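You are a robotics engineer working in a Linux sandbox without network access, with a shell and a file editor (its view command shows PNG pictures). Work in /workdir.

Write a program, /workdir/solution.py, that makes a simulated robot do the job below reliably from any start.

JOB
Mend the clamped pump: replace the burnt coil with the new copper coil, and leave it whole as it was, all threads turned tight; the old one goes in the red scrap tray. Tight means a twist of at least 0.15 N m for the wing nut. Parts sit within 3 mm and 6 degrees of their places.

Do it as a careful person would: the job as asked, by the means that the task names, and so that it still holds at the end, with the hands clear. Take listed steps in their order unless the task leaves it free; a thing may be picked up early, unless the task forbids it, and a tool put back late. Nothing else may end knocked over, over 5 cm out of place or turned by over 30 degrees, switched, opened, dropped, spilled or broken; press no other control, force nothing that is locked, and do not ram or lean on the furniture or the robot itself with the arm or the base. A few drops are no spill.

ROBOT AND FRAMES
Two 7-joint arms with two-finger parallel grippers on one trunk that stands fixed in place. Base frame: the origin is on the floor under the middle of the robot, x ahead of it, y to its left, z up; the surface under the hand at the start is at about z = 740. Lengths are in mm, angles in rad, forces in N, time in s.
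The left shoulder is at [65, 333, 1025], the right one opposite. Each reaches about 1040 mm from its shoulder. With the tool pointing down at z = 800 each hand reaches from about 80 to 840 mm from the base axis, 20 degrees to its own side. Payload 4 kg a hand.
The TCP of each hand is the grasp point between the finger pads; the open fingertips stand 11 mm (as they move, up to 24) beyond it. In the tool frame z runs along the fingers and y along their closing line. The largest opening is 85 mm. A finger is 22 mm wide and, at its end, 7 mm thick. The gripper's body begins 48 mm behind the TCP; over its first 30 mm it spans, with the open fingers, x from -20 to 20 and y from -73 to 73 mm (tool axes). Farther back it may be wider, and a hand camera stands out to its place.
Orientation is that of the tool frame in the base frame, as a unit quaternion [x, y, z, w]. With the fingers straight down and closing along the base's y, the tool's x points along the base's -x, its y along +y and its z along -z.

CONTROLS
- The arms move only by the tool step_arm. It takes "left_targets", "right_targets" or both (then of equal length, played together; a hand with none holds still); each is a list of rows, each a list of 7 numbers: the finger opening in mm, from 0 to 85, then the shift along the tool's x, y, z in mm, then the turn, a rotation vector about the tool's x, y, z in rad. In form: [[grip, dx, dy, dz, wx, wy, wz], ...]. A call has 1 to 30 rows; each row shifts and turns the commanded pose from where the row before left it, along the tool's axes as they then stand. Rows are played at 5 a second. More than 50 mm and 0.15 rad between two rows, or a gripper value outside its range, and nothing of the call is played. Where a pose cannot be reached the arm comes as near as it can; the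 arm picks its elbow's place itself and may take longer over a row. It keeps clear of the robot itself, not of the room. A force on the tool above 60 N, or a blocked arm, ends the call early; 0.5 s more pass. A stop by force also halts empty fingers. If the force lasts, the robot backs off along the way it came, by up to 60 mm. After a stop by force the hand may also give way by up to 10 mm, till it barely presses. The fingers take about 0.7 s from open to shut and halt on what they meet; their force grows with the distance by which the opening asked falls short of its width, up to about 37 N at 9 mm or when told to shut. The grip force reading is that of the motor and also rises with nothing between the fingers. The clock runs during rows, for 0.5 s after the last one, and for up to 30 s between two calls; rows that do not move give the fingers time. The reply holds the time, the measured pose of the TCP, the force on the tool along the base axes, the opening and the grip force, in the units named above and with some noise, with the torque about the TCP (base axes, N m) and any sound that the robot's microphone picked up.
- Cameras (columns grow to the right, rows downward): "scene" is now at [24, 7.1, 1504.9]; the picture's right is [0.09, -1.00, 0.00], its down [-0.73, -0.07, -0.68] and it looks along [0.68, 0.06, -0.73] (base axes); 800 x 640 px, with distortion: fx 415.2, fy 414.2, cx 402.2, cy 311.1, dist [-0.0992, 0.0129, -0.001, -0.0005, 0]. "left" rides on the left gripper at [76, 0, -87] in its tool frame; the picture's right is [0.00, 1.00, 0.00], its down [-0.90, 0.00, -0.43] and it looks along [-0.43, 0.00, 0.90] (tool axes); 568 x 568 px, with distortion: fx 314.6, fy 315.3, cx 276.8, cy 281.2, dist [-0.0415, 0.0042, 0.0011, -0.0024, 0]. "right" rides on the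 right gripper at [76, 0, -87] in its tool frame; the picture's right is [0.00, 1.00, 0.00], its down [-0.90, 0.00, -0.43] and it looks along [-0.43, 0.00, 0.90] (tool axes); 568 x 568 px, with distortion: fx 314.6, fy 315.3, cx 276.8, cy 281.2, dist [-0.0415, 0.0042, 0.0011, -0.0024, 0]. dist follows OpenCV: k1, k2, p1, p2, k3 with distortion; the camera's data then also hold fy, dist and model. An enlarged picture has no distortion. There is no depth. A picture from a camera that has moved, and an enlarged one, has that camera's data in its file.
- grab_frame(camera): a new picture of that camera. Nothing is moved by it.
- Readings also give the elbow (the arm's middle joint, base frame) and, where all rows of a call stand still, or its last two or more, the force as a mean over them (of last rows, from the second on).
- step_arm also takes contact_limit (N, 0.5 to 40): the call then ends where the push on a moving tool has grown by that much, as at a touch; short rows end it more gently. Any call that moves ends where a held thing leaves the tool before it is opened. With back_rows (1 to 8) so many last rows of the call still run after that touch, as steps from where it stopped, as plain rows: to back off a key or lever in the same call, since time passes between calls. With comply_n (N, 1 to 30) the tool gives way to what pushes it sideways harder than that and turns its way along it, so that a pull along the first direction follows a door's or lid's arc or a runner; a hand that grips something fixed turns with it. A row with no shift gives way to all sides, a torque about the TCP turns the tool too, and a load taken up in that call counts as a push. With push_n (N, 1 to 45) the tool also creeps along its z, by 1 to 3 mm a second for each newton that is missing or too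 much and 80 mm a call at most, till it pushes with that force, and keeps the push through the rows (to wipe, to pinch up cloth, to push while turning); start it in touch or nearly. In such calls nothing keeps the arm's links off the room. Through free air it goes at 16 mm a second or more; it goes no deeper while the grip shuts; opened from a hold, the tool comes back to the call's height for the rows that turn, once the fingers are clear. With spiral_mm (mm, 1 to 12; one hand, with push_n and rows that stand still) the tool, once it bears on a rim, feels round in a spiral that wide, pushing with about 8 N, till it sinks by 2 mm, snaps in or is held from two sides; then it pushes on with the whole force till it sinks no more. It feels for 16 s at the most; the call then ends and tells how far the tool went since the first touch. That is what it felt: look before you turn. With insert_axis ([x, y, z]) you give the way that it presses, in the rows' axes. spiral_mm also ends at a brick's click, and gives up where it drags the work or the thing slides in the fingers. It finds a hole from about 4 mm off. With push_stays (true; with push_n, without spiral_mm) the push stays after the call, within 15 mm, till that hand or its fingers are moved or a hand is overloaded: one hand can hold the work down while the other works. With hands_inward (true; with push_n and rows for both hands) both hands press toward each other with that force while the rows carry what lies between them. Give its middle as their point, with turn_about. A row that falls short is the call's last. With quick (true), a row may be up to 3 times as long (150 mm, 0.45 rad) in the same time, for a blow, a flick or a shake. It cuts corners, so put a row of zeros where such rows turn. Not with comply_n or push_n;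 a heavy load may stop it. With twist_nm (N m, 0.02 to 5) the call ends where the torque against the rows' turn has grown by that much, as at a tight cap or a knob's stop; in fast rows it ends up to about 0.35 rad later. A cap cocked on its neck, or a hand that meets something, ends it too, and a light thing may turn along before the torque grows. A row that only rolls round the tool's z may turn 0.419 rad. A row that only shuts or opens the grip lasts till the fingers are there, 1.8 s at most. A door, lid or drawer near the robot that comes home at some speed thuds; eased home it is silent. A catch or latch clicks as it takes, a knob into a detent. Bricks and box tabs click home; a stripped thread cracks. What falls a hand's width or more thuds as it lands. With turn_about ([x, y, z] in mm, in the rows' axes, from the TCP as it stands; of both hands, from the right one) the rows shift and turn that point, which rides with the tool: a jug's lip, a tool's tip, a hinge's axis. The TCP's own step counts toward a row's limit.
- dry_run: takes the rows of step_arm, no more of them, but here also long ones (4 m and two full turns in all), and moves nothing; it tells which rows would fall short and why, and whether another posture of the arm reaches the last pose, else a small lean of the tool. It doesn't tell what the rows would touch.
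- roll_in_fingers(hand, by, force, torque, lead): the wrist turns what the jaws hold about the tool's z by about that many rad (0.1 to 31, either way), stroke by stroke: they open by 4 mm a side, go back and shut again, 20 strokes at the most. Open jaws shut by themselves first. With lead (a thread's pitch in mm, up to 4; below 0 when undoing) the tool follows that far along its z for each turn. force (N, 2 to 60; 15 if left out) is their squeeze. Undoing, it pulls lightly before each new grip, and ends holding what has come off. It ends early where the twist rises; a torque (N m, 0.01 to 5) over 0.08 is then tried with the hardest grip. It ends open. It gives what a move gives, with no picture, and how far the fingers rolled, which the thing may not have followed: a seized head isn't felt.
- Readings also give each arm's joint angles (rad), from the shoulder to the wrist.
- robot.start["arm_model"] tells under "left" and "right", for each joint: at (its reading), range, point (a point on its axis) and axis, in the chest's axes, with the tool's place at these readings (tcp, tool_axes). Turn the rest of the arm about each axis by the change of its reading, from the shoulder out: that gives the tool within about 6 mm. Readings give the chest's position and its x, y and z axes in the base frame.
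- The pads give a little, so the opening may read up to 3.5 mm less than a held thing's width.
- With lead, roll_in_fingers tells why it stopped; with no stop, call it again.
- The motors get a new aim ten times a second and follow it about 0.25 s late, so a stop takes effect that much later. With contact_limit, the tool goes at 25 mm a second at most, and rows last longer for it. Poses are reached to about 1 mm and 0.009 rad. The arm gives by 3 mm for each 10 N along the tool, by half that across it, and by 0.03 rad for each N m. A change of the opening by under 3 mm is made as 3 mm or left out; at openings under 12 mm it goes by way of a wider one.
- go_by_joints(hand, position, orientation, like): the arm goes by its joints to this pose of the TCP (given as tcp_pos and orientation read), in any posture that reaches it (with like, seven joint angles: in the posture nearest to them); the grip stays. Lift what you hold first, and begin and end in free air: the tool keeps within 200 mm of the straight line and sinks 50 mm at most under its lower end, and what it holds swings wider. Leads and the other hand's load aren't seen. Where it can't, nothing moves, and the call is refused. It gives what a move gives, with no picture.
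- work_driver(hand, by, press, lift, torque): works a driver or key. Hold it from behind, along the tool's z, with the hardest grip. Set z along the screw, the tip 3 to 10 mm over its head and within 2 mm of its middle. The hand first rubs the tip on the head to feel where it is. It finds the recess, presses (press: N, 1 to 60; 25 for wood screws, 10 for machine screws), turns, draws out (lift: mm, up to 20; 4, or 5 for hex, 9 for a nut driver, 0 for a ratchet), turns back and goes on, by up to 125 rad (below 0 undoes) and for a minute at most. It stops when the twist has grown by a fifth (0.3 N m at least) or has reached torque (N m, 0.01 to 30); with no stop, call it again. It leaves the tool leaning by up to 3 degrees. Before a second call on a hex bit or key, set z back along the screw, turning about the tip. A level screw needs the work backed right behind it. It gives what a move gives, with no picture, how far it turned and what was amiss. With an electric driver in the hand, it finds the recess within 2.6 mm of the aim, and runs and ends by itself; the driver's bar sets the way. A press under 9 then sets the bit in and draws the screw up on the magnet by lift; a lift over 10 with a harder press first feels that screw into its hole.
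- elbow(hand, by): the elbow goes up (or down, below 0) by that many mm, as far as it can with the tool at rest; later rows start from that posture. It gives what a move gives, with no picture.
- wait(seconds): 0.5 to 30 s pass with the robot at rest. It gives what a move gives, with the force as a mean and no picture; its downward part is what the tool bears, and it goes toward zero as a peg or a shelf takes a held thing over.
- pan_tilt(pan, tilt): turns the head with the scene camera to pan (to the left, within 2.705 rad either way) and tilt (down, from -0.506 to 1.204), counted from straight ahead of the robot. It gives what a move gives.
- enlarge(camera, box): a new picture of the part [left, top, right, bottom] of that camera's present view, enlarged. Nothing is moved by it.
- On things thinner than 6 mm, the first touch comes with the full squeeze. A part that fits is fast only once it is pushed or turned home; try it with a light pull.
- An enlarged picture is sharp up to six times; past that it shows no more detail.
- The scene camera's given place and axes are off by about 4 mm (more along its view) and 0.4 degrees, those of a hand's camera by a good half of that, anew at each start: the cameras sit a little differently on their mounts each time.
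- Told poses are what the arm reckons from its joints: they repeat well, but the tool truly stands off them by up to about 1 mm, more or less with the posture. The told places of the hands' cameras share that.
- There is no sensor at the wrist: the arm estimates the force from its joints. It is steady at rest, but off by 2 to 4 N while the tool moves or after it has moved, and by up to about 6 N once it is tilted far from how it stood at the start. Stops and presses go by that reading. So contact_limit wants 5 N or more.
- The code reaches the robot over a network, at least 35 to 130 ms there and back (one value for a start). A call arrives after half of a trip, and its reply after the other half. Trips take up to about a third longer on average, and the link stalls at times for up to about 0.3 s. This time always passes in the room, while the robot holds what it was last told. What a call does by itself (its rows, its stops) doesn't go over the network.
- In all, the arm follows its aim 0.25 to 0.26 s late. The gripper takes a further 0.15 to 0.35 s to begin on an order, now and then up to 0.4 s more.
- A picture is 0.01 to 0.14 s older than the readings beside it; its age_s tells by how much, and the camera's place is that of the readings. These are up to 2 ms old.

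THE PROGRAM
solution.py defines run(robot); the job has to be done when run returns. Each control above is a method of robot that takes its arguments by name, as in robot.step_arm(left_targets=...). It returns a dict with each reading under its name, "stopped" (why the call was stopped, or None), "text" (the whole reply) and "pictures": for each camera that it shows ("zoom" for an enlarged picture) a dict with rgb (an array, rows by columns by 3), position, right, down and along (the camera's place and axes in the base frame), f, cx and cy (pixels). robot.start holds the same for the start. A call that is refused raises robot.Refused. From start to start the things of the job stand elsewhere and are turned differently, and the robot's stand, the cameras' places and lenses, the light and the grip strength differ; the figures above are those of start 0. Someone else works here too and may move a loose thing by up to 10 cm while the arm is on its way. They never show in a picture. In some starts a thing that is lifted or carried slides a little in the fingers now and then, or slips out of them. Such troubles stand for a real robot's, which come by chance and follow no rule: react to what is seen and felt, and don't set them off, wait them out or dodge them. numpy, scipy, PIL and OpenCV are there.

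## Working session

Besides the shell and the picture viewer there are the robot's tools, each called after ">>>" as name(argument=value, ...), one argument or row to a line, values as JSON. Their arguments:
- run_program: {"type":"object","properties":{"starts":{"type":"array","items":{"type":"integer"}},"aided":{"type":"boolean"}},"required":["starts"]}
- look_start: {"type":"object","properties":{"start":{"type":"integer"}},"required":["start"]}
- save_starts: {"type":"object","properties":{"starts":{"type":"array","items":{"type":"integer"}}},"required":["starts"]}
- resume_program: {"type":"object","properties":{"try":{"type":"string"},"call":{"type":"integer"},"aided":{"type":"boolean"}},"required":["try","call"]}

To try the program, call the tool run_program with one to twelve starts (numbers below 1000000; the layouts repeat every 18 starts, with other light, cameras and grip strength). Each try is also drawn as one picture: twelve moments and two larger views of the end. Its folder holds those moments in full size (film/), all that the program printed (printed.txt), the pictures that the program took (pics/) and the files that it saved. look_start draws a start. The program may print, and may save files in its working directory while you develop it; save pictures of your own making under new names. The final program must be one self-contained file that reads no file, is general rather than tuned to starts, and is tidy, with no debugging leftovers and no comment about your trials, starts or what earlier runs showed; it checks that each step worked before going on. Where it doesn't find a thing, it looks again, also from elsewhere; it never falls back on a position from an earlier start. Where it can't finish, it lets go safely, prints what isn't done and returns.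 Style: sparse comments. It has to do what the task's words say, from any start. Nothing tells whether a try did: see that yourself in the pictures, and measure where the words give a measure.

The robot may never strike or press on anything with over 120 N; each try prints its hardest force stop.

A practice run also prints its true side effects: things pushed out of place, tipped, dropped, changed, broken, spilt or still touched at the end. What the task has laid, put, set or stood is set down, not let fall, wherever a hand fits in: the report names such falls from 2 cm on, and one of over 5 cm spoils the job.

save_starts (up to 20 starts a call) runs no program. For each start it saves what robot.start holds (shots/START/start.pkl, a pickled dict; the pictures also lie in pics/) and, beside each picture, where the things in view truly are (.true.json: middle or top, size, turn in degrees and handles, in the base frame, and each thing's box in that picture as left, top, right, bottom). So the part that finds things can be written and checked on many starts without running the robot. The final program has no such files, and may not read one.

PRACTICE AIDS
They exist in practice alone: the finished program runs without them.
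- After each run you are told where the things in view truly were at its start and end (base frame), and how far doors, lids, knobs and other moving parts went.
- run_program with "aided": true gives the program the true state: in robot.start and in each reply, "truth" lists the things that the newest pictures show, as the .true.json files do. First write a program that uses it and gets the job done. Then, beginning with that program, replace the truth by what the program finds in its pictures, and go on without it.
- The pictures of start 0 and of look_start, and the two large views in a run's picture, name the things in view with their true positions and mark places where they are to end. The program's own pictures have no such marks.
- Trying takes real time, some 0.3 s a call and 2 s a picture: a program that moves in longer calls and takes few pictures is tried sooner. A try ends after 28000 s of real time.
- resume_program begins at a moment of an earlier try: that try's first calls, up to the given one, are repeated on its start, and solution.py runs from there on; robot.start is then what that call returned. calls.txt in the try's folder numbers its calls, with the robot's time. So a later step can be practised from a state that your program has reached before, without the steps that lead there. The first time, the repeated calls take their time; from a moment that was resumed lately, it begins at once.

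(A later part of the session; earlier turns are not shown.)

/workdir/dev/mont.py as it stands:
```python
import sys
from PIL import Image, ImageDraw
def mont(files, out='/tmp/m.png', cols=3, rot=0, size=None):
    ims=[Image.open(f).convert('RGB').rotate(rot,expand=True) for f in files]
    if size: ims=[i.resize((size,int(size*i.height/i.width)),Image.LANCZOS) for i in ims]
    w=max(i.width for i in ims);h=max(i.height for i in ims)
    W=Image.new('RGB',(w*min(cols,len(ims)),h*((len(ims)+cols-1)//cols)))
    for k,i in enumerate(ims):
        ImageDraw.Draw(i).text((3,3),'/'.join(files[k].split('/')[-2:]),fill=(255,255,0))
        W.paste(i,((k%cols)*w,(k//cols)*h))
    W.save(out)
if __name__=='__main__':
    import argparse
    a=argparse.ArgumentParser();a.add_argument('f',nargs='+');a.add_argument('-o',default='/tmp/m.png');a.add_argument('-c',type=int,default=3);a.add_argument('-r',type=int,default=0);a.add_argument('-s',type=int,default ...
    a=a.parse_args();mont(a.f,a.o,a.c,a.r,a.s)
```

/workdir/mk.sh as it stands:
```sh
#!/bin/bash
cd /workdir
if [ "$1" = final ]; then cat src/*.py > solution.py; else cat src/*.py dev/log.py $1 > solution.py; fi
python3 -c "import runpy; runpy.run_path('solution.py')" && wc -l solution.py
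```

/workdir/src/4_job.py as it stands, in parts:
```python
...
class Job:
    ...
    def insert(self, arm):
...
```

View /tmp/m.png

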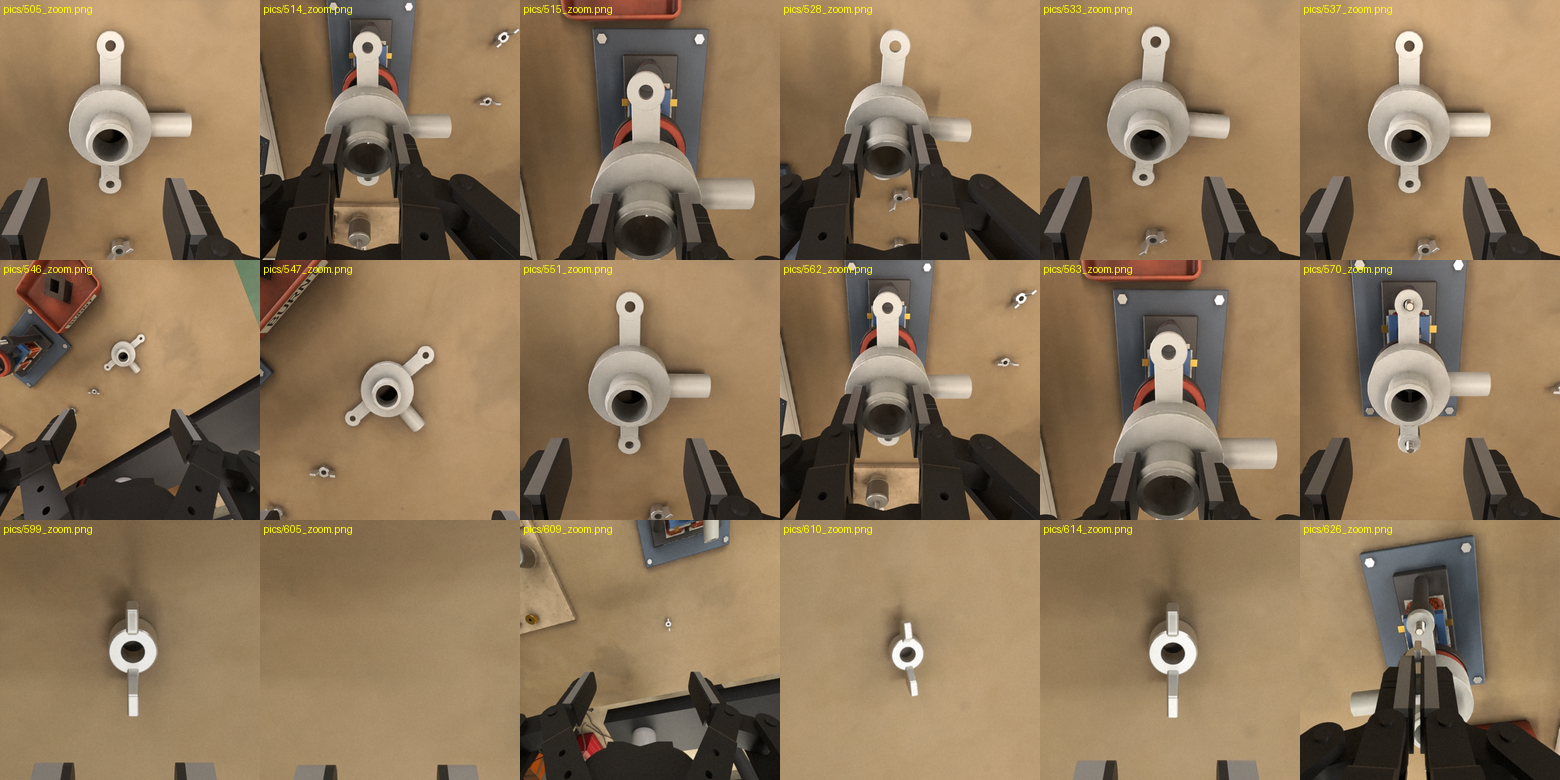

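```bash
cd /workdir; python3 - <<'E'
import glob
L=[l.split() for l in open('runs/037_start65/calls.txt') if l[0].isdigit()]
en=[(int(l[0]),float(l[1])) for l in L if l[3]=='enlarge']
ps=sorted(glob.glob('runs/037_start65/pics/*_zoom.png'))
print(len(en),len(ps))
m={p.split('/')[-1][:3]:e for p,e in zip(ps,en)}
for k in ('505','514','515','528','533','537','546','562','563','569'): print(k,m[k])
a,b=m['505'][0],m['528'][0]
print([(l[0],l[1],l[3]) for l in L[a-1:b]])
E
cat dev/res.sh; cat dev/log.py | head -80
```

```text
86 86
505 (453, 789.4)
514 (462, 803.1)
515 (463, 804.4)
528 (475, 825.8)
533 (480, 833.9)
537 (484, 838.0)
546 (493, 852.2)
562 (508, 874.3)
563 (509, 875.6)
569 (515, 884.2)
[('453', '789.4', 'enlarge'), ('454', '792.0', 'step_arm'), ('455', '792.8', 'step_arm'), ('456', '793.6', 'step_arm'), ('457', '795.9', 'step_arm'), ('458', '797.3', 'step_arm'), ('459', '798.5', 'step_arm'), ('460', '800.4', 'step_arm'), ('461', '803.0', 'step_arm'), ('462', '803.1', 'enlarge'), ('463', '804.4', 'enlarge'), ('464', '806.3', 'step_arm'), ('465', '807.1', 'step_arm'), ('466', '808.0', 'step_arm'), ('467', '808.8', 'step_arm'), ('468', '809.6', 'step_arm'), ('469', '811.0', 'step_arm'), ('470', '818.0', 'step_arm'), ('471', '819.2', 'step_arm'), ('472', '820.3', 'step_arm'), ('473', '822.9', 'step_arm'), ('474', '825.7', 'step_arm'), ('475', '825.8', 'enlarge')]
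#!/bin/bash
# res.sh TRYDIR CALL [extra]: build a solution that resumes from that state
cd /workdir
python3 - "$1" "$2" <<'P'
import sys, base64, zlib, pickle, numpy as np
d, n = 'runs/' + sys.argv[1], int(sys.argv[2])
s = pickle.load(open(d + '/start.pkl', 'rb'))
for p in s['pictures'].values(): p['rgb'] = np.asarray(p['rgb'])
b = [base64.b64encode(zlib.compress(x)).decode() for x in (pickle.dumps(s), open(d + '/state%04d.pkl' % n, 'rb').read())]
open('/tmp/resume.py', 'w').write('import base64, zlib\nRESUME = [zlib.decompress(base64.b64decode(x)) for x in %r]\n' % b)
P
./mk.sh "$3 /tmp/resume.py"


# ==== dev logging
import traceback, time as _time
np.set_printoptions(precision=1, suppress=True, linewidth=220)
_S = dict(t=0, n=0, truth=[], calls=0, depth=0)
def _ps(p): return 'None' if p is None else '%s y%.1f l%.1f' % (p[:3, 3], np.degrees(heading(p)), np.degrees(lean(p)))
def _log(*a): print('%4d %6.1f' % (_S['calls'], _S['t']), ' ' * _S['depth'], *a, flush=True)
_NAMES = {'left wing nut': 'wing nut', 'right wing nut': 'wing nut', 'cover': 'volute cover', 'new coil': 'new copper coil', 'scrap tray': 'red scrap tray'}
def _tr(part):
    out = [t for t in _S['truth'] if t['name'] == _NAMES.get(part.name, part.name) and 'centre' in t]
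    if not out or part.pose is None: return ''
    t = min(out, key=lambda t: norm(np.array(t['centre']) - part.middle))
    return 'TRUE %s foot %s y%s t%s' % (t['centre'][:2], t['foot_top_z'][0], t['yaw'] + 90, t['tilt'])
class _Robot:
    def __init__(s, r): s._r = r; s.start = r.start; s.Refused = r.Refused
    def __getattr__(s, n):
        f = getattr(s._r, n)
        def g(**k):
            rep = f(**k); _S['calls'] += 1
            _S['t'] = rep.get('time_s', _S['t']); _S['truth'] = rep.get('truth', _S['truth'])
            extra = [l for l in rep['text'].split('\n') if l.startswith(('sound', 'heard', 'micro')) or 'thud' in l or 'crack' in l or 'click' in l]
            if rep.get('stopped') or extra: _log('  stop:', (rep.get('stopped') or '')[:90], extra or '', [l for l in rep['text'].split('\n') if 'first touch' in l] or '')
            job = _S.get('job'); _S['F'] = {s: rep.get(s + '_ft_force') for s in ('left', 'right')}
            for t in rep.get('truth', []):
                if 'centre' not in t or t['name'] in ('pump impeller', 'seal ring', 'wing nut', 'thumb nut', 'shop towel'): continue
                if sum(u['name'] == t['name'] for u in rep['truth']) > 1: continue
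                old = _S.setdefault('last', {}).get(t['name']); now = np.r_[t['centre'], t['yaw'] / 1.5]
                busy = _S.get('busy') is not None and _NAMES.get(_S['busy'].name, _S['busy'].name) == t['name']
                if old is not None and not busy and 1.5 < norm(now - old[0]) < 100 and not old[2]: _log('  TRUE MOVED', t['name'], now - old[0], 'since', old[1])
                _S['last'][t['name']] = (now, _S['calls'], busy)
            for arm in job.arms if job and _S['truth'] else []:
                if arm.load and arm.load.place == 'hand' and arm.side + '_tcp_pos' in rep:
                    tool = frame(rep[arm.side + '_tcp_pos'], Rotation.from_quat(rep[arm.side + '_orientation']).as_matrix())
                    out = [t for t in _S['truth'] if t['name'] == _NAMES.get(arm.load.name, arm.load.name) and 'centre' in t]
                    if not out: continue
                    t = min(out, key=lambda t: norm(np.array(t['centre']) - tool[:3, 3]))
                    rel = apply(inv(tool), t['centre']); old = _S.get('rel')
                    if old is None or old[0] is not arm.load.grip or old[2] is not arm.load: _S['rel'] = (arm.load.grip, rel, arm.load)
                    elif norm(rel - old[1]) > 3:
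                        _log('  TRUE SLIDE', arm.load.name, rel - old[1], 'tilt', t['tilt'], 'foot', t['foot_top_z'][0]); _S['rel'] = (arm.load.grip, rel, arm.load)
                if not arm.load: _S['rel'] = None if not any(a.load for a in job.arms) else _S.get('rel')
            return rep
        return g
def _draw(shot, shape, pose, others, text):
    im = shot.rgb.copy()
    for u, v in shot.outline(shape, pose, others)[1]: cv2.circle(im, (int(round(u)), int(round(v))), 1, (0, 255, 0), -1)
    cv2.putText(im, text, (4, 34), 0, 0.7, (255, 255, 0), 2)
    cv2.imwrite('v%04d.jpg' % _S['calls'], im[..., ::-1], [1, 80])
_match = match
def match(shot, shape, poses, shifts, step, play, others=(), axes=np.eye(3), keep=4):
    t = _time.process_time()
    m, p = _match(shot, shape, poses, shifts, step, play, others, axes, keep)
    name = next((k for k, v in globals().items() if v is shape), 'PUMP')
    _log('  match %s %.2f (tint %.2f)' % (name, m, shot.tint_share(shape, p, others)), _ps(p), 'cpu %.1f' % (_time.process_time() - t))
    _draw(shot, shape, p, others, '%s %.2f' % (name, m))
    return m, p
def _wrap(name, after=None):
    f = getattr(Job, name)
    def g(self, *a, **k):
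        words = [x.name if isinstance(x, Part) else x.side if isinstance(x, Arm) else x for x in a if isinstance(x, (Part, Arm, str, int, float))]
        if after is None: _log(name, *words)
        if name == 'take': _S['busy'] = a[1]
        _S['depth'] += 1
        try: r = f(self, *a, **k)
        finally: _S['depth'] -= 1
        if after: _log(name, *words, '->', *after(self, r, *a))
        return r
    setattr(Job, name, g)
for _n in ('deliver', 'search', 'take', 'set_down', 'insert', 'unscrew', 'start_thread', 'tighten', 'tell_coils', 'hunt_on_pump'): _wrap(_n)
_wrap('calibrate', lambda s, r, arm: (_ps(s.pump), 'level %.1f' % arm.level, arm.camera.mount[:3, 3], rotvec(arm.camera.mount) * 1000))
_wrap('search', lambda s, r, part: (part.place, _ps(part.pose), _tr(part)))
_wrap('refit_pump', lambda s, r, *a: (_ps(s.pump),))
_wrap('look', lambda s, r, arm, part: (r, _ps(part.pose), _tr(part)))
_wrap('look_at_load', lambda s, r, arm: (r, 'slid', (arm.load.in_hand @ arm.load.grip.pose)[:3, 3], np.degrees(rotvec(arm.load.in_hand @ arm.load.grip.pose)), _ps(arm.load.pose), _tr(arm.load)))
_wrap('lower', lambda s, r, arm, goal, lim: ('gap %.1f' % r, 'off', (arm.load.pose - goal)[:2, 3], _tr(arm.load)))
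_wrap('feel_in', lambda s, r, arm, goal: ('gap %.1f' % r, 'off', (arm.load.pose - goal)[:2, 3], _tr(arm.load)))
_wrap('shut_on', lambda s, r, arm, part, grip: (arm.width, arm.pose[:3, 3], 'j', arm.joints, _tr(part)))
_wrap("turn_nut", lambda s, r, arm, *a: ("%.2f" % arm.load.unscrewed, "w", arm.width, "Mz %.2f" % arm.moment[2]) + ((arm.pose[:3, 3], _tr(arm.load)) if abs(a[0]) > 2 else ()))
_wrap('comes_off', lambda s, r, arm: (r, arm.pose[:3, 3]))
```

>>> run_program(
  starts=[66,67,68,69,70,71,1001,2002,3003,4004,5005,6006],
  aided=false,
)

```text
start 66: the program ran to its end; ended at 1124 s after 673 calls; force stops 0; side effects: none; picture: runs/038_start66/film.png
truly, at the start (base frame, mm): copper coil middle [668.0, 21.0, 783.0], turned -90.0 degrees; new copper coil middle [518.0, 50.0, 759.0], turned 31.0 degrees; terminal bridge middle [668.0, 0.0, 807.0], turned -90.0 degrees; rotor housing middle [668.0, 0.0, 833.0], turned -90.0 degrees; seal ring middle [668.0, 0.0, 848.0], turned -90.0 degrees; volute cover middle [654.0, 0.0, 875.0], turned -90.0 degrees; wing nut middle [668.0, 53.0, 867.0], turned -90.0 degrees; wing nut middle [668.0, -53.0, 867.0], turned -90.0 degrees; burnt coil middle [668.0, -21.0, 783.0], turned -90.0 degrees; red scrap tray top [728.0, -220.0, 744.0], turned -90.0 degrees
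truly, at the end (base frame, mm): copper coil middle [668.0, 21.0, 783.0], turned -90.0 degrees; new copper coil middle [668.0, -21.0, 783.0], turned -90.0 degrees; terminal bridge middle [668.0, -1.0, 807.0], turned -90.0 degrees; rotor housing middle [668.0, 1.0, 833.0], turned -91.0 degrees; seal ring middle [668.0, 1.0, 848.0], turned -91.0 degrees; volute cover middle [654.0, 0.0, 875.0], turned -91.0 degrees; wing nut middle [668.0, 53.0, 867.0], turned -58.0 degrees; wing nut middle [668.0, -53.0, 867.0], turned -9.0 degrees; burnt coil middle [729.0, -223.0, 763.0], turned -90.0 degrees; red scrap tray top [728.0, -220.0, 744.0], turned -90.0 degrees; thumb nut middle [576.0, 523.0, 759.0], turned -90.0 degrees; thumb nut middle [576.0, 473.0, 759.0], turned -90.0 degrees
The right wing nut is tight at 0.65 N m.
The left wing nut is tight at 0.57 N m.

start 67: the program ran to its end; ended at 1075 s after 633 calls; force stops 0; side effects: none; picture: runs/038_start67/film.png
truly, at the start (base frame, mm): copper coil middle [618.0, 71.0, 783.0], turned -90.0 degrees; new copper coil middle [496.0, -211.0, 759.0], turned 74.0 degrees; terminal bridge middle [618.0, 50.0, 807.0], turned -90.0 degrees; rotor housing middle [618.0, 50.0, 833.0], turned -90.0 degrees; seal ring middle [618.0, 50.0, 848.0], turned -90.0 degrees; volute cover middle [604.0, 50.0, 875.0], turned -90.0 degrees; wing nut middle [618.0, 103.0, 867.0], turned -90.0 degrees; wing nut middle [618.0, -3.0, 867.0], turned -90.0 degrees; burnt coil middle [618.0, 29.0, 783.0], turned -90.0 degrees; red scrap tray top [683.0, -106.0, 744.0], turned -75.0 degrees
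truly, at the end (base frame, mm): copper coil middle [618.0, 71.0, 783.0], turned -90.0 degrees; new copper coil middle [618.0, 29.0, 783.0], turned -90.0 degrees; terminal bridge middle [618.0, 49.0, 807.0], turned -89.0 degrees; rotor housing middle [619.0, 50.0, 833.0], turned -90.0 degrees; seal ring middle [618.0, 50.0, 848.0], turned -90.0 degrees; volute cover middle [604.0, 51.0, 875.0], turned -90.0 degrees; wing nut middle [618.0, 103.0, 867.0], turned -56.0 degrees; wing nut middle [618.0, -3.0, 867.0], turned -79.0 degrees; burnt coil middle [684.0, -106.0, 763.0], turned -45.0 degrees; red scrap tray top [683.0, -106.0, 744.0], turned -75.0 degrees; thumb nut middle [526.0, 523.0, 759.0], turned -90.0 degrees; thumb nut middle [526.0, 473.0, 759.0], turned -90.0 degrees; thumb nut middle [526.0, 573.0, 759.0], turned -90.0 degrees; thumb nut middle [526.0, 423.0, 759.0], turned -90.0 degrees; spinner cap middle [581.0, 465.0, 763.0], turned -90.0 degrees; drive collar middle [581.0, 540.0, 757.0], turned -90.0 degrees
The right wing nut is tight at 0.48 N m.
The left wing nut is tight at 0.64 N m.

start 68: the program ran to its end; ended at 1143 s after 666 calls; force stops 0; side effects: none; picture: runs/038_start68/film.png
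truly, at the start (base frame, mm): copper coil middle [668.0, 121.0, 783.0], turned -90.0 degrees; new copper coil middle [552.0, 54.0, 759.0], turned -162.0 degrees; terminal bridge middle [668.0, 100.0, 807.0], turned -90.0 degrees; rotor housing middle [668.0, 100.0, 833.0], turned -90.0 degrees; seal ring middle [668.0, 100.0, 848.0], turned -90.0 degrees; volute cover middle [654.0, 100.0, 875.0], turned -90.0 degrees; wing nut middle [668.0, 153.0, 867.0], turned -90.0 degrees; wing nut middle [668.0, 47.0, 867.0], turned -90.0 degrees; burnt coil middle [668.0, 79.0, 783.0], turned -90.0 degrees; red scrap tray top [627.0, -134.0, 744.0], turned -115.0 degrees; red scrap tray middle [627.0, -134.0, 757.0], turned -115.0 degrees
truly, at the end (base frame, mm): copper coil middle [668.0, 121.0, 783.0], turned -90.0 degrees; new copper coil middle [668.0, 78.0, 783.0], turned 90.0 degrees; terminal bridge middle [667.0, 99.0, 807.0], turned -90.0 degrees; rotor housing middle [668.0, 99.0, 833.0], turned -90.0 degrees; seal ring middle [668.0, 99.0, 848.0], turned -90.0 degrees; volute cover middle [654.0, 99.0, 875.0], turned -91.0 degrees; wing nut middle [668.0, 153.0, 867.0], turned -50.0 degrees; wing nut middle [668.0, 47.0, 867.0], turned -59.0 degrees; burnt coil middle [627.0, -135.0, 763.0], turned -55.0 degrees; red scrap tray top [627.0, -134.0, 744.0], turned -115.0 degrees; thumb nut middle [576.0, 523.0, 759.0], turned -90.0 degrees; thumb nut middle [576.0, 473.0, 759.0], turned -90.0 degrees; thumb nut middle [576.0, 573.0, 759.0], turned -90.0 degrees
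Trying again: the terminal bridge slipped out of the fingers.
The right wing nut is tight at 0.62 N m.
The left wing nut is tight at 0.57 N m.

start 69: the program ran to its end; ended at 1155 s after 694 calls; force stops 0; side effects: none; picture: runs/038_start69/film.png
truly, at the start (base frame, mm): copper coil middle [618.0, 71.0, 783.0], turned -90.0 degrees; new copper coil middle [608.0, -240.0, 759.0], turned -86.0 degrees; terminal bridge middle [618.0, 50.0, 807.0], turned -90.0 degrees; rotor housing middle [618.0, 50.0, 833.0], turned -90.0 degrees; seal ring middle [618.0, 50.0, 848.0], turned -90.0 degrees; volute cover middle [604.0, 50.0, 875.0], turned -90.0 degrees; wing nut middle [618.0, 103.0, 867.0], turned -90.0 degrees; wing nut middle [618.0, -3.0, 867.0], turned -90.0 degrees; burnt coil middle [618.0, 29.0, 783.0], turned -90.0 degrees; red scrap tray top [488.0, 14.0, 744.0], turned 114.0 degrees; red scrap tray middle [488.0, 14.0, 757.0], turned 114.0 degrees
truly, at the end (base frame, mm): copper coil middle [618.0, 71.0, 783.0], turned -90.0 degrees; new copper coil middle [618.0, 29.0, 783.0], turned 90.0 degrees; terminal bridge middle [618.0, 51.0, 807.0], turned -90.0 degrees; rotor housing middle [618.0, 50.0, 833.0], turned -90.0 degrees; seal ring middle [618.0, 50.0, 848.0], turned -90.0 degrees; volute cover middle [604.0, 50.0, 875.0], turned -91.0 degrees; wing nut middle [618.0, 103.0, 867.0], turned -56.0 degrees; wing nut middle [618.0, -3.0, 867.0], turned -65.0 degrees; burnt coil middle [488.0, 14.0, 763.0], turned -6.0 degrees; red scrap tray top [488.0, 14.0, 744.0], turned 114.0 degrees; thumb nut middle [526.0, 523.0, 759.0], turned -90.0 degrees; thumb nut middle [526.0, 473.0, 759.0], turned -90.0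 degrees; thumb nut middle [526.0, 573.0, 759.0], turned -90.0 degrees; thumb nut middle [526.0, 423.0, 759.0], turned -90.0 degrees; spinner cap middle [581.0, 465.0, 763.0], turned -90.0 degrees; drive collar middle [581.0, 540.0, 757.0], turned -90.0 degrees
The right wing nut is tight at 0.57 N m.
Trying again: the left wing nut slipped out of the fingers.
The left wing nut is tight at 0.57 N m.

start 70: the program ran to its end; ended at 1118 s after 660 calls; force stops 0; side effects: none; picture: runs/038_start70/film.png
truly, at the start (base frame, mm): copper coil middle [718.0, 271.0, 783.0], turned -90.0 degrees; new copper coil middle [755.0, 398.0, 759.0], turned -29.0 degrees; terminal bridge middle [718.0, 250.0, 807.0], turned -90.0 degrees; rotor housing middle [718.0, 250.0, 833.0], turned -90.0 degrees; seal ring middle [718.0, 250.0, 848.0], turned -90.0 degrees; volute cover middle [704.0, 250.0, 875.0], turned -90.0 degrees; wing nut middle [718.0, 303.0, 867.0], turned -90.0 degrees; wing nut middle [718.0, 197.0, 867.0], turned -90.0 degrees; burnt coil middle [718.0, 229.0, 783.0], turned -90.0 degrees; red scrap tray top [726.0, 51.0, 744.0], turned -19.0 degrees
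truly, at the end (base frame, mm): copper coil middle [718.0, 271.0, 783.0], turned -90.0 degrees; new copper coil middle [718.0, 229.0, 783.0], turned -90.0 degrees; terminal bridge middle [718.0, 249.0, 807.0], turned -90.0 degrees; rotor housing middle [718.0, 250.0, 833.0], turned -90.0 degrees; seal ring middle [718.0, 250.0, 848.0], turned -90.0 degrees; volute cover middle [704.0, 250.0, 875.0], turned -91.0 degrees; wing nut middle [718.0, 303.0, 867.0], turned 144.0 degrees; wing nut middle [718.0, 197.0, 867.0], turned -46.0 degrees; burnt coil middle [727.0, 52.0, 763.0], turned 42.0 degrees; red scrap tray top [726.0, 51.0, 744.0], turned -19.0 degrees
The right wing nut is tight at 0.54 N m.
The left wing nut is tight at 0.55 N m.

start 71: the program ran to its end; ended at 1124 s after 700 calls; force stops 0; side effects: none; picture: runs/038_start71/film.png
truly, at the start (base frame, mm): copper coil middle [618.0, 71.0, 783.0], turned -90.0 degrees; new copper coil middle [475.0, 110.0, 759.0], turned 66.0 degrees; terminal bridge middle [618.0, 50.0, 807.0], turned -90.0 degrees; rotor housing middle [618.0, 50.0, 833.0], turned -90.0 degrees; seal ring middle [618.0, 50.0, 848.0], turned -90.0 degrees; volute cover middle [604.0, 50.0, 875.0], turned -90.0 degrees; wing nut middle [618.0, 103.0, 867.0], turned -90.0 degrees; wing nut middle [618.0, -3.0, 867.0], turned -90.0 degrees; burnt coil middle [618.0, 29.0, 783.0], turned -90.0 degrees; red scrap tray top [672.0, -111.0, 744.0], turned 120.0 degrees; rotor middle [638.0, 360.0, 824.0], turned -90.0 degrees; thumb nut middle [526.0, 423.0, 759.0], turned -90.0 degrees; shop towel middle [618.0, -377.0, 759.0], its own corners [[591.0, -344.0, 741.0], [561.0, -473.0, 743.0], [695.0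, -423.0, 741.0], [605.0, -274.0, 741.0]], 18% lying open; red scrap tray middle [672.0, -111.0, 757.0], turned 120.0 degrees
truly, at the end (base frame, mm): copper coil middle [618.0, 71.0, 783.0], turned -90.0 degrees; new copper coil middle [618.0, 29.0, 783.0], turned 90.0 degrees; terminal bridge middle [618.0, 51.0, 807.0], turned -90.0 degrees; rotor housing middle [618.0, 50.0, 833.0], turned -90.0 degrees; seal ring middle [619.0, 50.0, 848.0], turned -90.0 degrees; volute cover middle [604.0, 50.0, 875.0], turned -91.0 degrees; wing nut middle [618.0, 103.0, 867.0], turned -78.0 degrees; wing nut middle [618.0, -3.0, 867.0], turned -86.0 degrees; burnt coil middle [673.0, -111.0, 763.0], turned 0.0 degrees; red scrap tray top [672.0, -111.0, 744.0], turned 120.0 degrees; thumb nut middle [526.0, 523.0, 759.0], turned -90.0 degrees; thumb nut middle [526.0, 473.0, 759.0], turned -90.0 degrees; thumb nut middle [526.0, 573.0, 759.0], turned -90.0 degrees; thumb nut middle [526.0, 423.0, 759.0], turned -90.0 degrees; spinner cap middle [581.0, 465.0, 763.0], turned -90.0 degrees; drive collar middle [581.0, 540.0, 757.0], turned -90.0 degrees
Trying again: the left wing nut slipped out of the fingers.
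The right wing nut is tight at 0.81 N m.
Trying again: the left wing nut slipped out of the fingers.
The left wing nut is tight at 1.05 N m.

start 1001: the program ran to its end; ended at 1069 s after 545 calls; force stops 0; side effects: none; picture: runs/038_start1001/film.png
truly, at the start (base frame, mm): copper coil middle [618.0, 171.0, 783.0], turned -90.0 degrees; new copper coil middle [481.0, -155.0, 759.0], turned -32.0 degrees; terminal bridge middle [618.0, 150.0, 807.0], turned -90.0 degrees; rotor housing middle [618.0, 150.0, 833.0], turned -90.0 degrees; seal ring middle [618.0, 150.0, 848.0], turned -90.0 degrees; volute cover middle [604.0, 150.0, 875.0], turned -90.0 degrees; wing nut middle [618.0, 203.0, 867.0], turned -90.0 degrees; wing nut middle [618.0, 97.0, 867.0], turned -90.0 degrees; burnt coil middle [618.0, 129.0, 783.0], turned -90.0 degrees; red scrap tray top [643.0, -6.0, 744.0], turned 91.0 degrees
truly, at the end (base frame, mm): copper coil middle [618.0, 171.0, 783.0], turned -90.0 degrees; new copper coil middle [618.0, 129.0, 783.0], turned -90.0 degrees; terminal bridge middle [618.0, 149.0, 807.0], turned -90.0 degrees; rotor housing middle [618.0, 150.0, 833.0], turned -90.0 degrees; seal ring middle [617.0, 150.0, 848.0], turned -90.0 degrees; volute cover middle [604.0, 150.0, 875.0], turned -90.0 degrees; wing nut middle [437.0, 179.0, 749.0], turned -90.0 degrees; wing nut middle [574.0, 96.0, 759.0], turned -66.0 degrees; burnt coil middle [643.0, -5.0, 763.0], turned -149.0 degrees; red scrap tray top [643.0, -6.0, 744.0], turned 91.0 degrees; thumb nut middle [526.0, 523.0, 759.0], turned -90.0 degrees; thumb nut middle [526.0, 573.0, 759.0], turned -90.0 degrees; thumb nut middle [526.0, 623.0, 759.0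], turned -90.0 degrees; thumb nut middle [526.0, 673.0, 759.0], turned -90.0 degrees; spinner cap middle [581.0, 565.0, 763.0], turned -90.0 degrees
Trying again: the right wing nut slipped out of the fingers.
Trying again: the rotor housing slipped out of the fingers.
Trying again: the left hand met something on its way.
Trying again: the terminal bridge slipped out of the fingers.
Trying again: the cover slipped out of the fingers.
Trying again: no hand can get at the right wing nut.
Trying again: no hand can get at the right wing nut.
Trying again: no hand can get at the right wing nut.
Trying again: no hand can get at the right wing nut.
Trying again: no hand can get at the right wing nut.
Trying again: no hand can get at the right wing nut.
Trying again: no hand can get at the right wing nut.
Trying again: no hand can get at the right wing nut.
Trying again: no hand can get at the right wing nut.
Trying again: no hand can get at the right wing nut.
Trying again: no hand can get at the right wing nut.
Trying again: no hand can get at the right wing nut.
Trying again: no hand can get at the right wing nut.
Trying again: no hand can get at the right wing nut.
Trying again: no hand can get at the right wing nut.
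Trying again: no hand can get at the right wing nut.
Trying again: no hand can get at the right wing nut.
Trying again: no hand can get at the right wing nut.
Trying again: no hand can get at the right wing nut.
Trying again: no hand can get at the right wing nut.
Stopped: the right wing nut could not be brought to its place. Not done: fit the right wing nut; fit the left wing nut.

start 2002: the program ran to its end; ended at 1090 s after 641 calls; force stops 0; side effects: none; picture: runs/038_start2002/film.png
truly, at the start (base frame, mm): copper coil middle [668.0, 121.0, 783.0], turned -90.0 degrees; new copper coil middle [571.0, 229.0, 759.0], turned 112.0 degrees; terminal bridge middle [668.0, 100.0, 807.0], turned -90.0 degrees; rotor housing middle [668.0, 100.0, 833.0], turned -90.0 degrees; seal ring middle [668.0, 100.0, 848.0], turned -90.0 degrees; volute cover middle [654.0, 100.0, 875.0], turned -90.0 degrees; wing nut middle [668.0, 153.0, 867.0], turned -90.0 degrees; wing nut middle [668.0, 47.0, 867.0], turned -90.0 degrees; burnt coil middle [668.0, 79.0, 783.0], turned -90.0 degrees; red scrap tray top [531.0, -41.0, 744.0], turned 48.0 degrees; red scrap tray middle [531.0, -41.0, 757.0], turned 48.0 degrees
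truly, at the end (base frame, mm): copper coil middle [668.0, 121.0, 783.0], turned -90.0 degrees; new copper coil middle [668.0, 79.0, 783.0], turned 91.0 degrees; terminal bridge middle [668.0, 100.0, 807.0], turned -90.0 degrees; rotor housing middle [669.0, 99.0, 833.0], turned -90.0 degrees; seal ring middle [669.0, 99.0, 848.0], turned -91.0 degrees; volute cover middle [654.0, 100.0, 875.0], turned -90.0 degrees; wing nut middle [668.0, 153.0, 867.0], turned -50.0 degrees; wing nut middle [668.0, 47.0, 867.0], turned -59.0 degrees; burnt coil middle [531.0, -42.0, 763.0], turned 138.0 degrees; red scrap tray top [531.0, -41.0, 744.0], turned 48.0 degrees; thumb nut middle [576.0, 523.0, 759.0], turned -90.0 degrees; thumb nut middle [576.0, 473.0, 759.0], turned -90.0 degrees; thumb nut middle [576.0, 573.0, 759.0], turned -90.0 degrees
The right wing nut is tight at 0.57 N m.
The left wing nut is tight at 0.54 N m.

start 3003: the program ran to its end; ended at 1155 s after 655 calls; force stops 0; side effects: none; picture: runs/038_start3003/film.png
truly, at the start (base frame, mm): copper coil middle [618.0, 71.0, 783.0], turned -90.0 degrees; new copper coil middle [608.0, -240.0, 759.0], turned -86.0 degrees; terminal bridge middle [618.0, 50.0, 807.0], turned -90.0 degrees; rotor housing middle [618.0, 50.0, 833.0], turned -90.0 degrees; seal ring middle [618.0, 50.0, 848.0], turned -90.0 degrees; volute cover middle [604.0, 50.0, 875.0], turned -90.0 degrees; wing nut middle [618.0, 103.0, 867.0], turned -90.0 degrees; wing nut middle [618.0, -3.0, 867.0], turned -90.0 degrees; burnt coil middle [618.0, 29.0, 783.0], turned -90.0 degrees; red scrap tray top [488.0, 14.0, 744.0], turned 114.0 degrees; red scrap tray middle [488.0, 14.0, 757.0],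 turned 114.0 degrees; shop towel middle [618.0, -377.0, 759.0], its own corners [[591.0, -344.0, 741.0], [561.0, -473.0, 743.0], [695.0, -423.0, 741.0], [605.0, -274.0, 741.0]], 18% lying open; rotor middle [638.0, 360.0, 824.0], turned -90.0 degrees; thumb nut middle [526.0, 423.0, 759.0], turned -90.0 degrees
truly, at the end (base frame, mm): copper coil middle [618.0, 71.0, 783.0], turned -90.0 degrees; new copper coil middle [618.0, 29.0, 783.0], turned -90.0 degrees; terminal bridge middle [619.0, 49.0, 807.0], turned -90.0 degrees; rotor housing middle [619.0, 50.0, 833.0], turned -90.0 degrees; seal ring middle [619.0, 50.0, 848.0], turned -90.0 degrees; volute cover middle [605.0, 49.0, 875.0], turned -90.0 degrees; wing nut middle [618.0, 103.0, 867.0], turned -56.0 degrees; wing nut middle [618.0, -3.0, 867.0], turned -65.0 degrees; burnt coil middle [489.0, 14.0, 763.0], turned 24.0 degrees; red scrap tray top [488.0, 14.0, 744.0], turned 114.0 degrees; thumb nut middle [526.0, 523.0, 759.0], turned -90.0 degrees; thumb nut middle [526.0, 473.0, 759.0], turned -90.0 degrees; thumb nut middle [526.0, 573.0, 759.0], turned -90.0 degrees; thumb nut middle [526.0, 423.0, 759.0], turned -90.0 degrees; spinner cap middle [581.0, 465.0, 763.0], turned -90.0 degrees; drive collar middle [581.0, 540.0, 757.0], turned -90.0 degrees
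The right wing nut is tight at 0.64 N m.
The left wing nut is tight at 0.58 N m.

start 4004: the program ran to its end; ended at 1047 s after 653 calls; force stops 0; side effects: none; picture: runs/038_start4004/film.png
truly, at the start (base frame, mm): copper coil middle [618.0, 171.0, 783.0], turned -90.0 degrees; new copper coil middle [479.0, 5.0, 759.0], turned -59.0 degrees; terminal bridge middle [618.0, 150.0, 807.0], turned -90.0 degrees; rotor housing middle [618.0, 150.0, 833.0], turned -90.0 degrees; seal ring middle [618.0, 150.0, 848.0], turned -90.0 degrees; volute cover middle [604.0, 150.0, 875.0], turned -90.0 degrees; wing nut middle [618.0, 203.0, 867.0], turned -90.0 degrees; wing nut middle [618.0, 97.0, 867.0], turned -90.0 degrees; burnt coil middle [618.0, 129.0, 783.0], turned -90.0 degrees; red scrap tray top [678.0, -70.0, 744.0], turned -90.0 degrees; rotor middle [638.0, 460.0, 824.0], turned -90.0 degrees; thumb nut middle [526.0, 523.0, 759.0], turned -90.0 degrees; link plug middle [638.0, 515.0, 766.0], turned -90.0 degrees; thumb nut middle [526.0, 573.0, 759.0], turned -90.0 degrees; spinner cap middle [581.0, 565.0, 763.0], turned -90.0 degrees; fan capacitor middle [706.0, 453.0, 767.0], turned -90.0 degrees
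truly, at the end (base frame, mm): copper coil middle [618.0, 171.0, 783.0], turned -90.0 degrees; new copper coil middle [618.0, 129.0, 783.0], turned 90.0 degrees; terminal bridge middle [618.0, 149.0, 807.0], turned -90.0 degrees; rotor housing middle [618.0, 150.0, 833.0], turned -90.0 degrees; seal ring middle [619.0, 150.0, 848.0], turned -90.0 degrees; volute cover middle [605.0, 151.0, 875.0], turned -90.0 degrees; wing nut middle [618.0, 203.0, 867.0], turned -47.0 degrees; wing nut middle [618.0, 97.0, 867.0], turned -57.0 degrees; burnt coil middle [678.0, -70.0, 763.0], turned 0.0 degrees; red scrap tray top [678.0, -70.0, 744.0], turned -90.0 degrees; thumb nut middle [526.0, 523.0, 759.0], turned -90.0 degrees; thumb nut middle [526.0, 573.0, 759.0], turned -90.0 degrees; thumb nut middle [526.0, 623.0, 759.0], turned -90.0 degrees; thumb nut middle [526.0, 673.0, 759.0], turned -90.0 degrees; spinner cap middle [581.0, 565.0, 763.0], turned -90.0 degrees
The right wing nut is tight at 0.55 N m.
The left wing nut is tight at 0.48 N m.

start 5005: the program ran to its end; ended at 1121 s after 688 calls; force stops 0; side effects: none; picture: runs/038_start5005/film.png
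truly, at the start (base frame, mm): copper coil middle [668.0, 221.0, 783.0], turned -90.0 degrees; new copper coil middle [742.0, 215.0, 759.0], turned -90.0 degrees; terminal bridge middle [668.0, 200.0, 807.0], turned -90.0 degrees; rotor housing middle [668.0, 200.0, 833.0], turned -90.0 degrees; seal ring middle [668.0, 200.0, 848.0], turned -90.0 degrees; volute cover middle [654.0, 200.0, 875.0], turned -90.0 degrees; wing nut middle [668.0, 253.0, 867.0], turned -90.0 degrees; wing nut middle [668.0, 147.0, 867.0], turned -90.0 degrees; burnt coil middle [668.0, 179.0, 783.0], turned -90.0 degrees; red scrap tray top [621.0, -23.0, 744.0], turned 93.0 degrees; red scrap tray middle [621.0, -23.0, 757.0], turned 93.0 degrees
truly, at the end (base frame, mm): copper coil middle [668.0, 221.0, 783.0], turned -90.0 degrees; new copper coil middle [668.0, 179.0, 783.0], turned 90.0 degrees; terminal bridge middle [668.0, 199.0, 807.0], turned -90.0 degrees; rotor housing middle [668.0, 200.0, 833.0], turned -90.0 degrees; seal ring middle [668.0, 200.0, 848.0], turned -90.0 degrees; volute cover middle [655.0, 200.0, 875.0], turned -90.0 degrees; wing nut middle [668.0, 253.0, 867.0], turned -41.0 degrees; wing nut middle [668.0, 147.0, 867.0], turned -51.0 degrees; burnt coil middle [622.0, -23.0, 763.0], turned 33.0 degrees; red scrap tray top [621.0, -23.0, 744.0], turned 93.0 degrees; thumb nut middle [576.0, 573.0, 759.0], turned -90.0 degrees
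The right wing nut is tight at 0.55 N m.
The left wing nut is tight at 0.53 N m.

start 6006: the program ran to its end; ended at 1186 s after 693 calls; force stops 0; side effects: none; picture: runs/038_start6006/film.png
truly, at the start (base frame, mm): copper coil middle [668.0, 21.0, 783.0], turned -90.0 degrees; new copper coil middle [518.0, 50.0, 759.0], turned 31.0 degrees; terminal bridge middle [668.0, 0.0, 807.0], turned -90.0 degrees; rotor housing middle [668.0, 0.0, 833.0], turned -90.0 degrees; seal ring middle [668.0, 0.0, 848.0], turned -90.0 degrees; volute cover middle [654.0, 0.0, 875.0], turned -90.0 degrees; wing nut middle [668.0, 53.0, 867.0], turned -90.0 degrees; wing nut middle [668.0, -53.0, 867.0], turned -90.0 degrees; burnt coil middle [668.0, -21.0, 783.0], turned -90.0 degrees; red scrap tray top [728.0, -220.0, 744.0], turned -90.0 degrees; thumb nut middle [576.0, 373.0, 759.0], turned -90.0 degrees; rotor middle [688.0, 310.0, 824.0], turned -90.0 degrees
truly, at the end (base frame, mm): copper coil middle [668.0, 21.0, 783.0], turned -90.0 degrees; new copper coil middle [668.0, -22.0, 783.0], turned -90.0 degrees; terminal bridge middle [668.0, 0.0, 807.0], turned -90.0 degrees; rotor housing middle [668.0, 0.0, 833.0], turned -90.0 degrees; seal ring middle [669.0, 0.0, 848.0], turned -90.0 degrees; volute cover middle [654.0, 0.0, 875.0], turned -91.0 degrees; wing nut middle [668.0, 53.0, 867.0], turned -59.0 degrees; wing nut middle [668.0, -53.0, 867.0], turned -9.0 degrees; burnt coil middle [729.0, -219.0, 763.0], turned -90.0 degrees; red scrap tray top [728.0, -220.0, 744.0], turned -90.0 degrees; thumb nut middle [576.0, 523.0, 759.0], turned -90.0 degrees; thumb nut middle [576.0, 473.0, 759.0], turned -90.0 degrees
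The right wing nut is tight at 0.36 N m.
Trying again: the left wing nut slipped out of the fingers.
The left wing nut is tight at 0.66 N m.
```

```bash
cd /workdir; python3 - <<'E'
import glob,sys
sys.path.insert(0,'dev')
from mont import mont
ps=sorted(glob.glob('runs/038_start1001/pics/*_zoom.png'))
print(len(ps),[p.split('/')[-1][:3] for p in ps])
mont(ps[14:56],'/tmp/m.png',7,0,220)
E
```

```text
147 ['005', '006', '007', '008', '009', '010', '011', '012', '013', '020', '024', '028', '031', '036', '037', '145', '146', '148', '149', '153', '154', '253', '260', '261', '272', '278', '282', '283', '293', '294', '297', '298', '306', '312', '316', '317', '330', '336', '337', '339', '343', '344', '356', '357', '366', '370', '379', '380', '388', '389', '393', '400', '401', '410', '411', '415', '422', '423', '433', '434', '436', '437', '438', '442', '453', '454', '458', '470', '471', '477', '478', '481', '482', '485', '486', '488', '489', '491', '492', '494', '495', '498', '499', '501', '502', '504', '505', '507', '508', '510', '511', '514', '515', '517', '518', '520', '521', '523', '524', '526', '527', '530', '531', '533', '534', '536', '537', '539', '540', '542', '543', '546', '547', '549', '550', '552', '553', '555', '556', '558', '559', '562', '563', '565', '566', '568', '569', '571', '572', '574', '575', '577', '578', '581', '582', '584', '585', '587', '588', '590', '591', '593', '594', '596', '597', '600', '601']
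```

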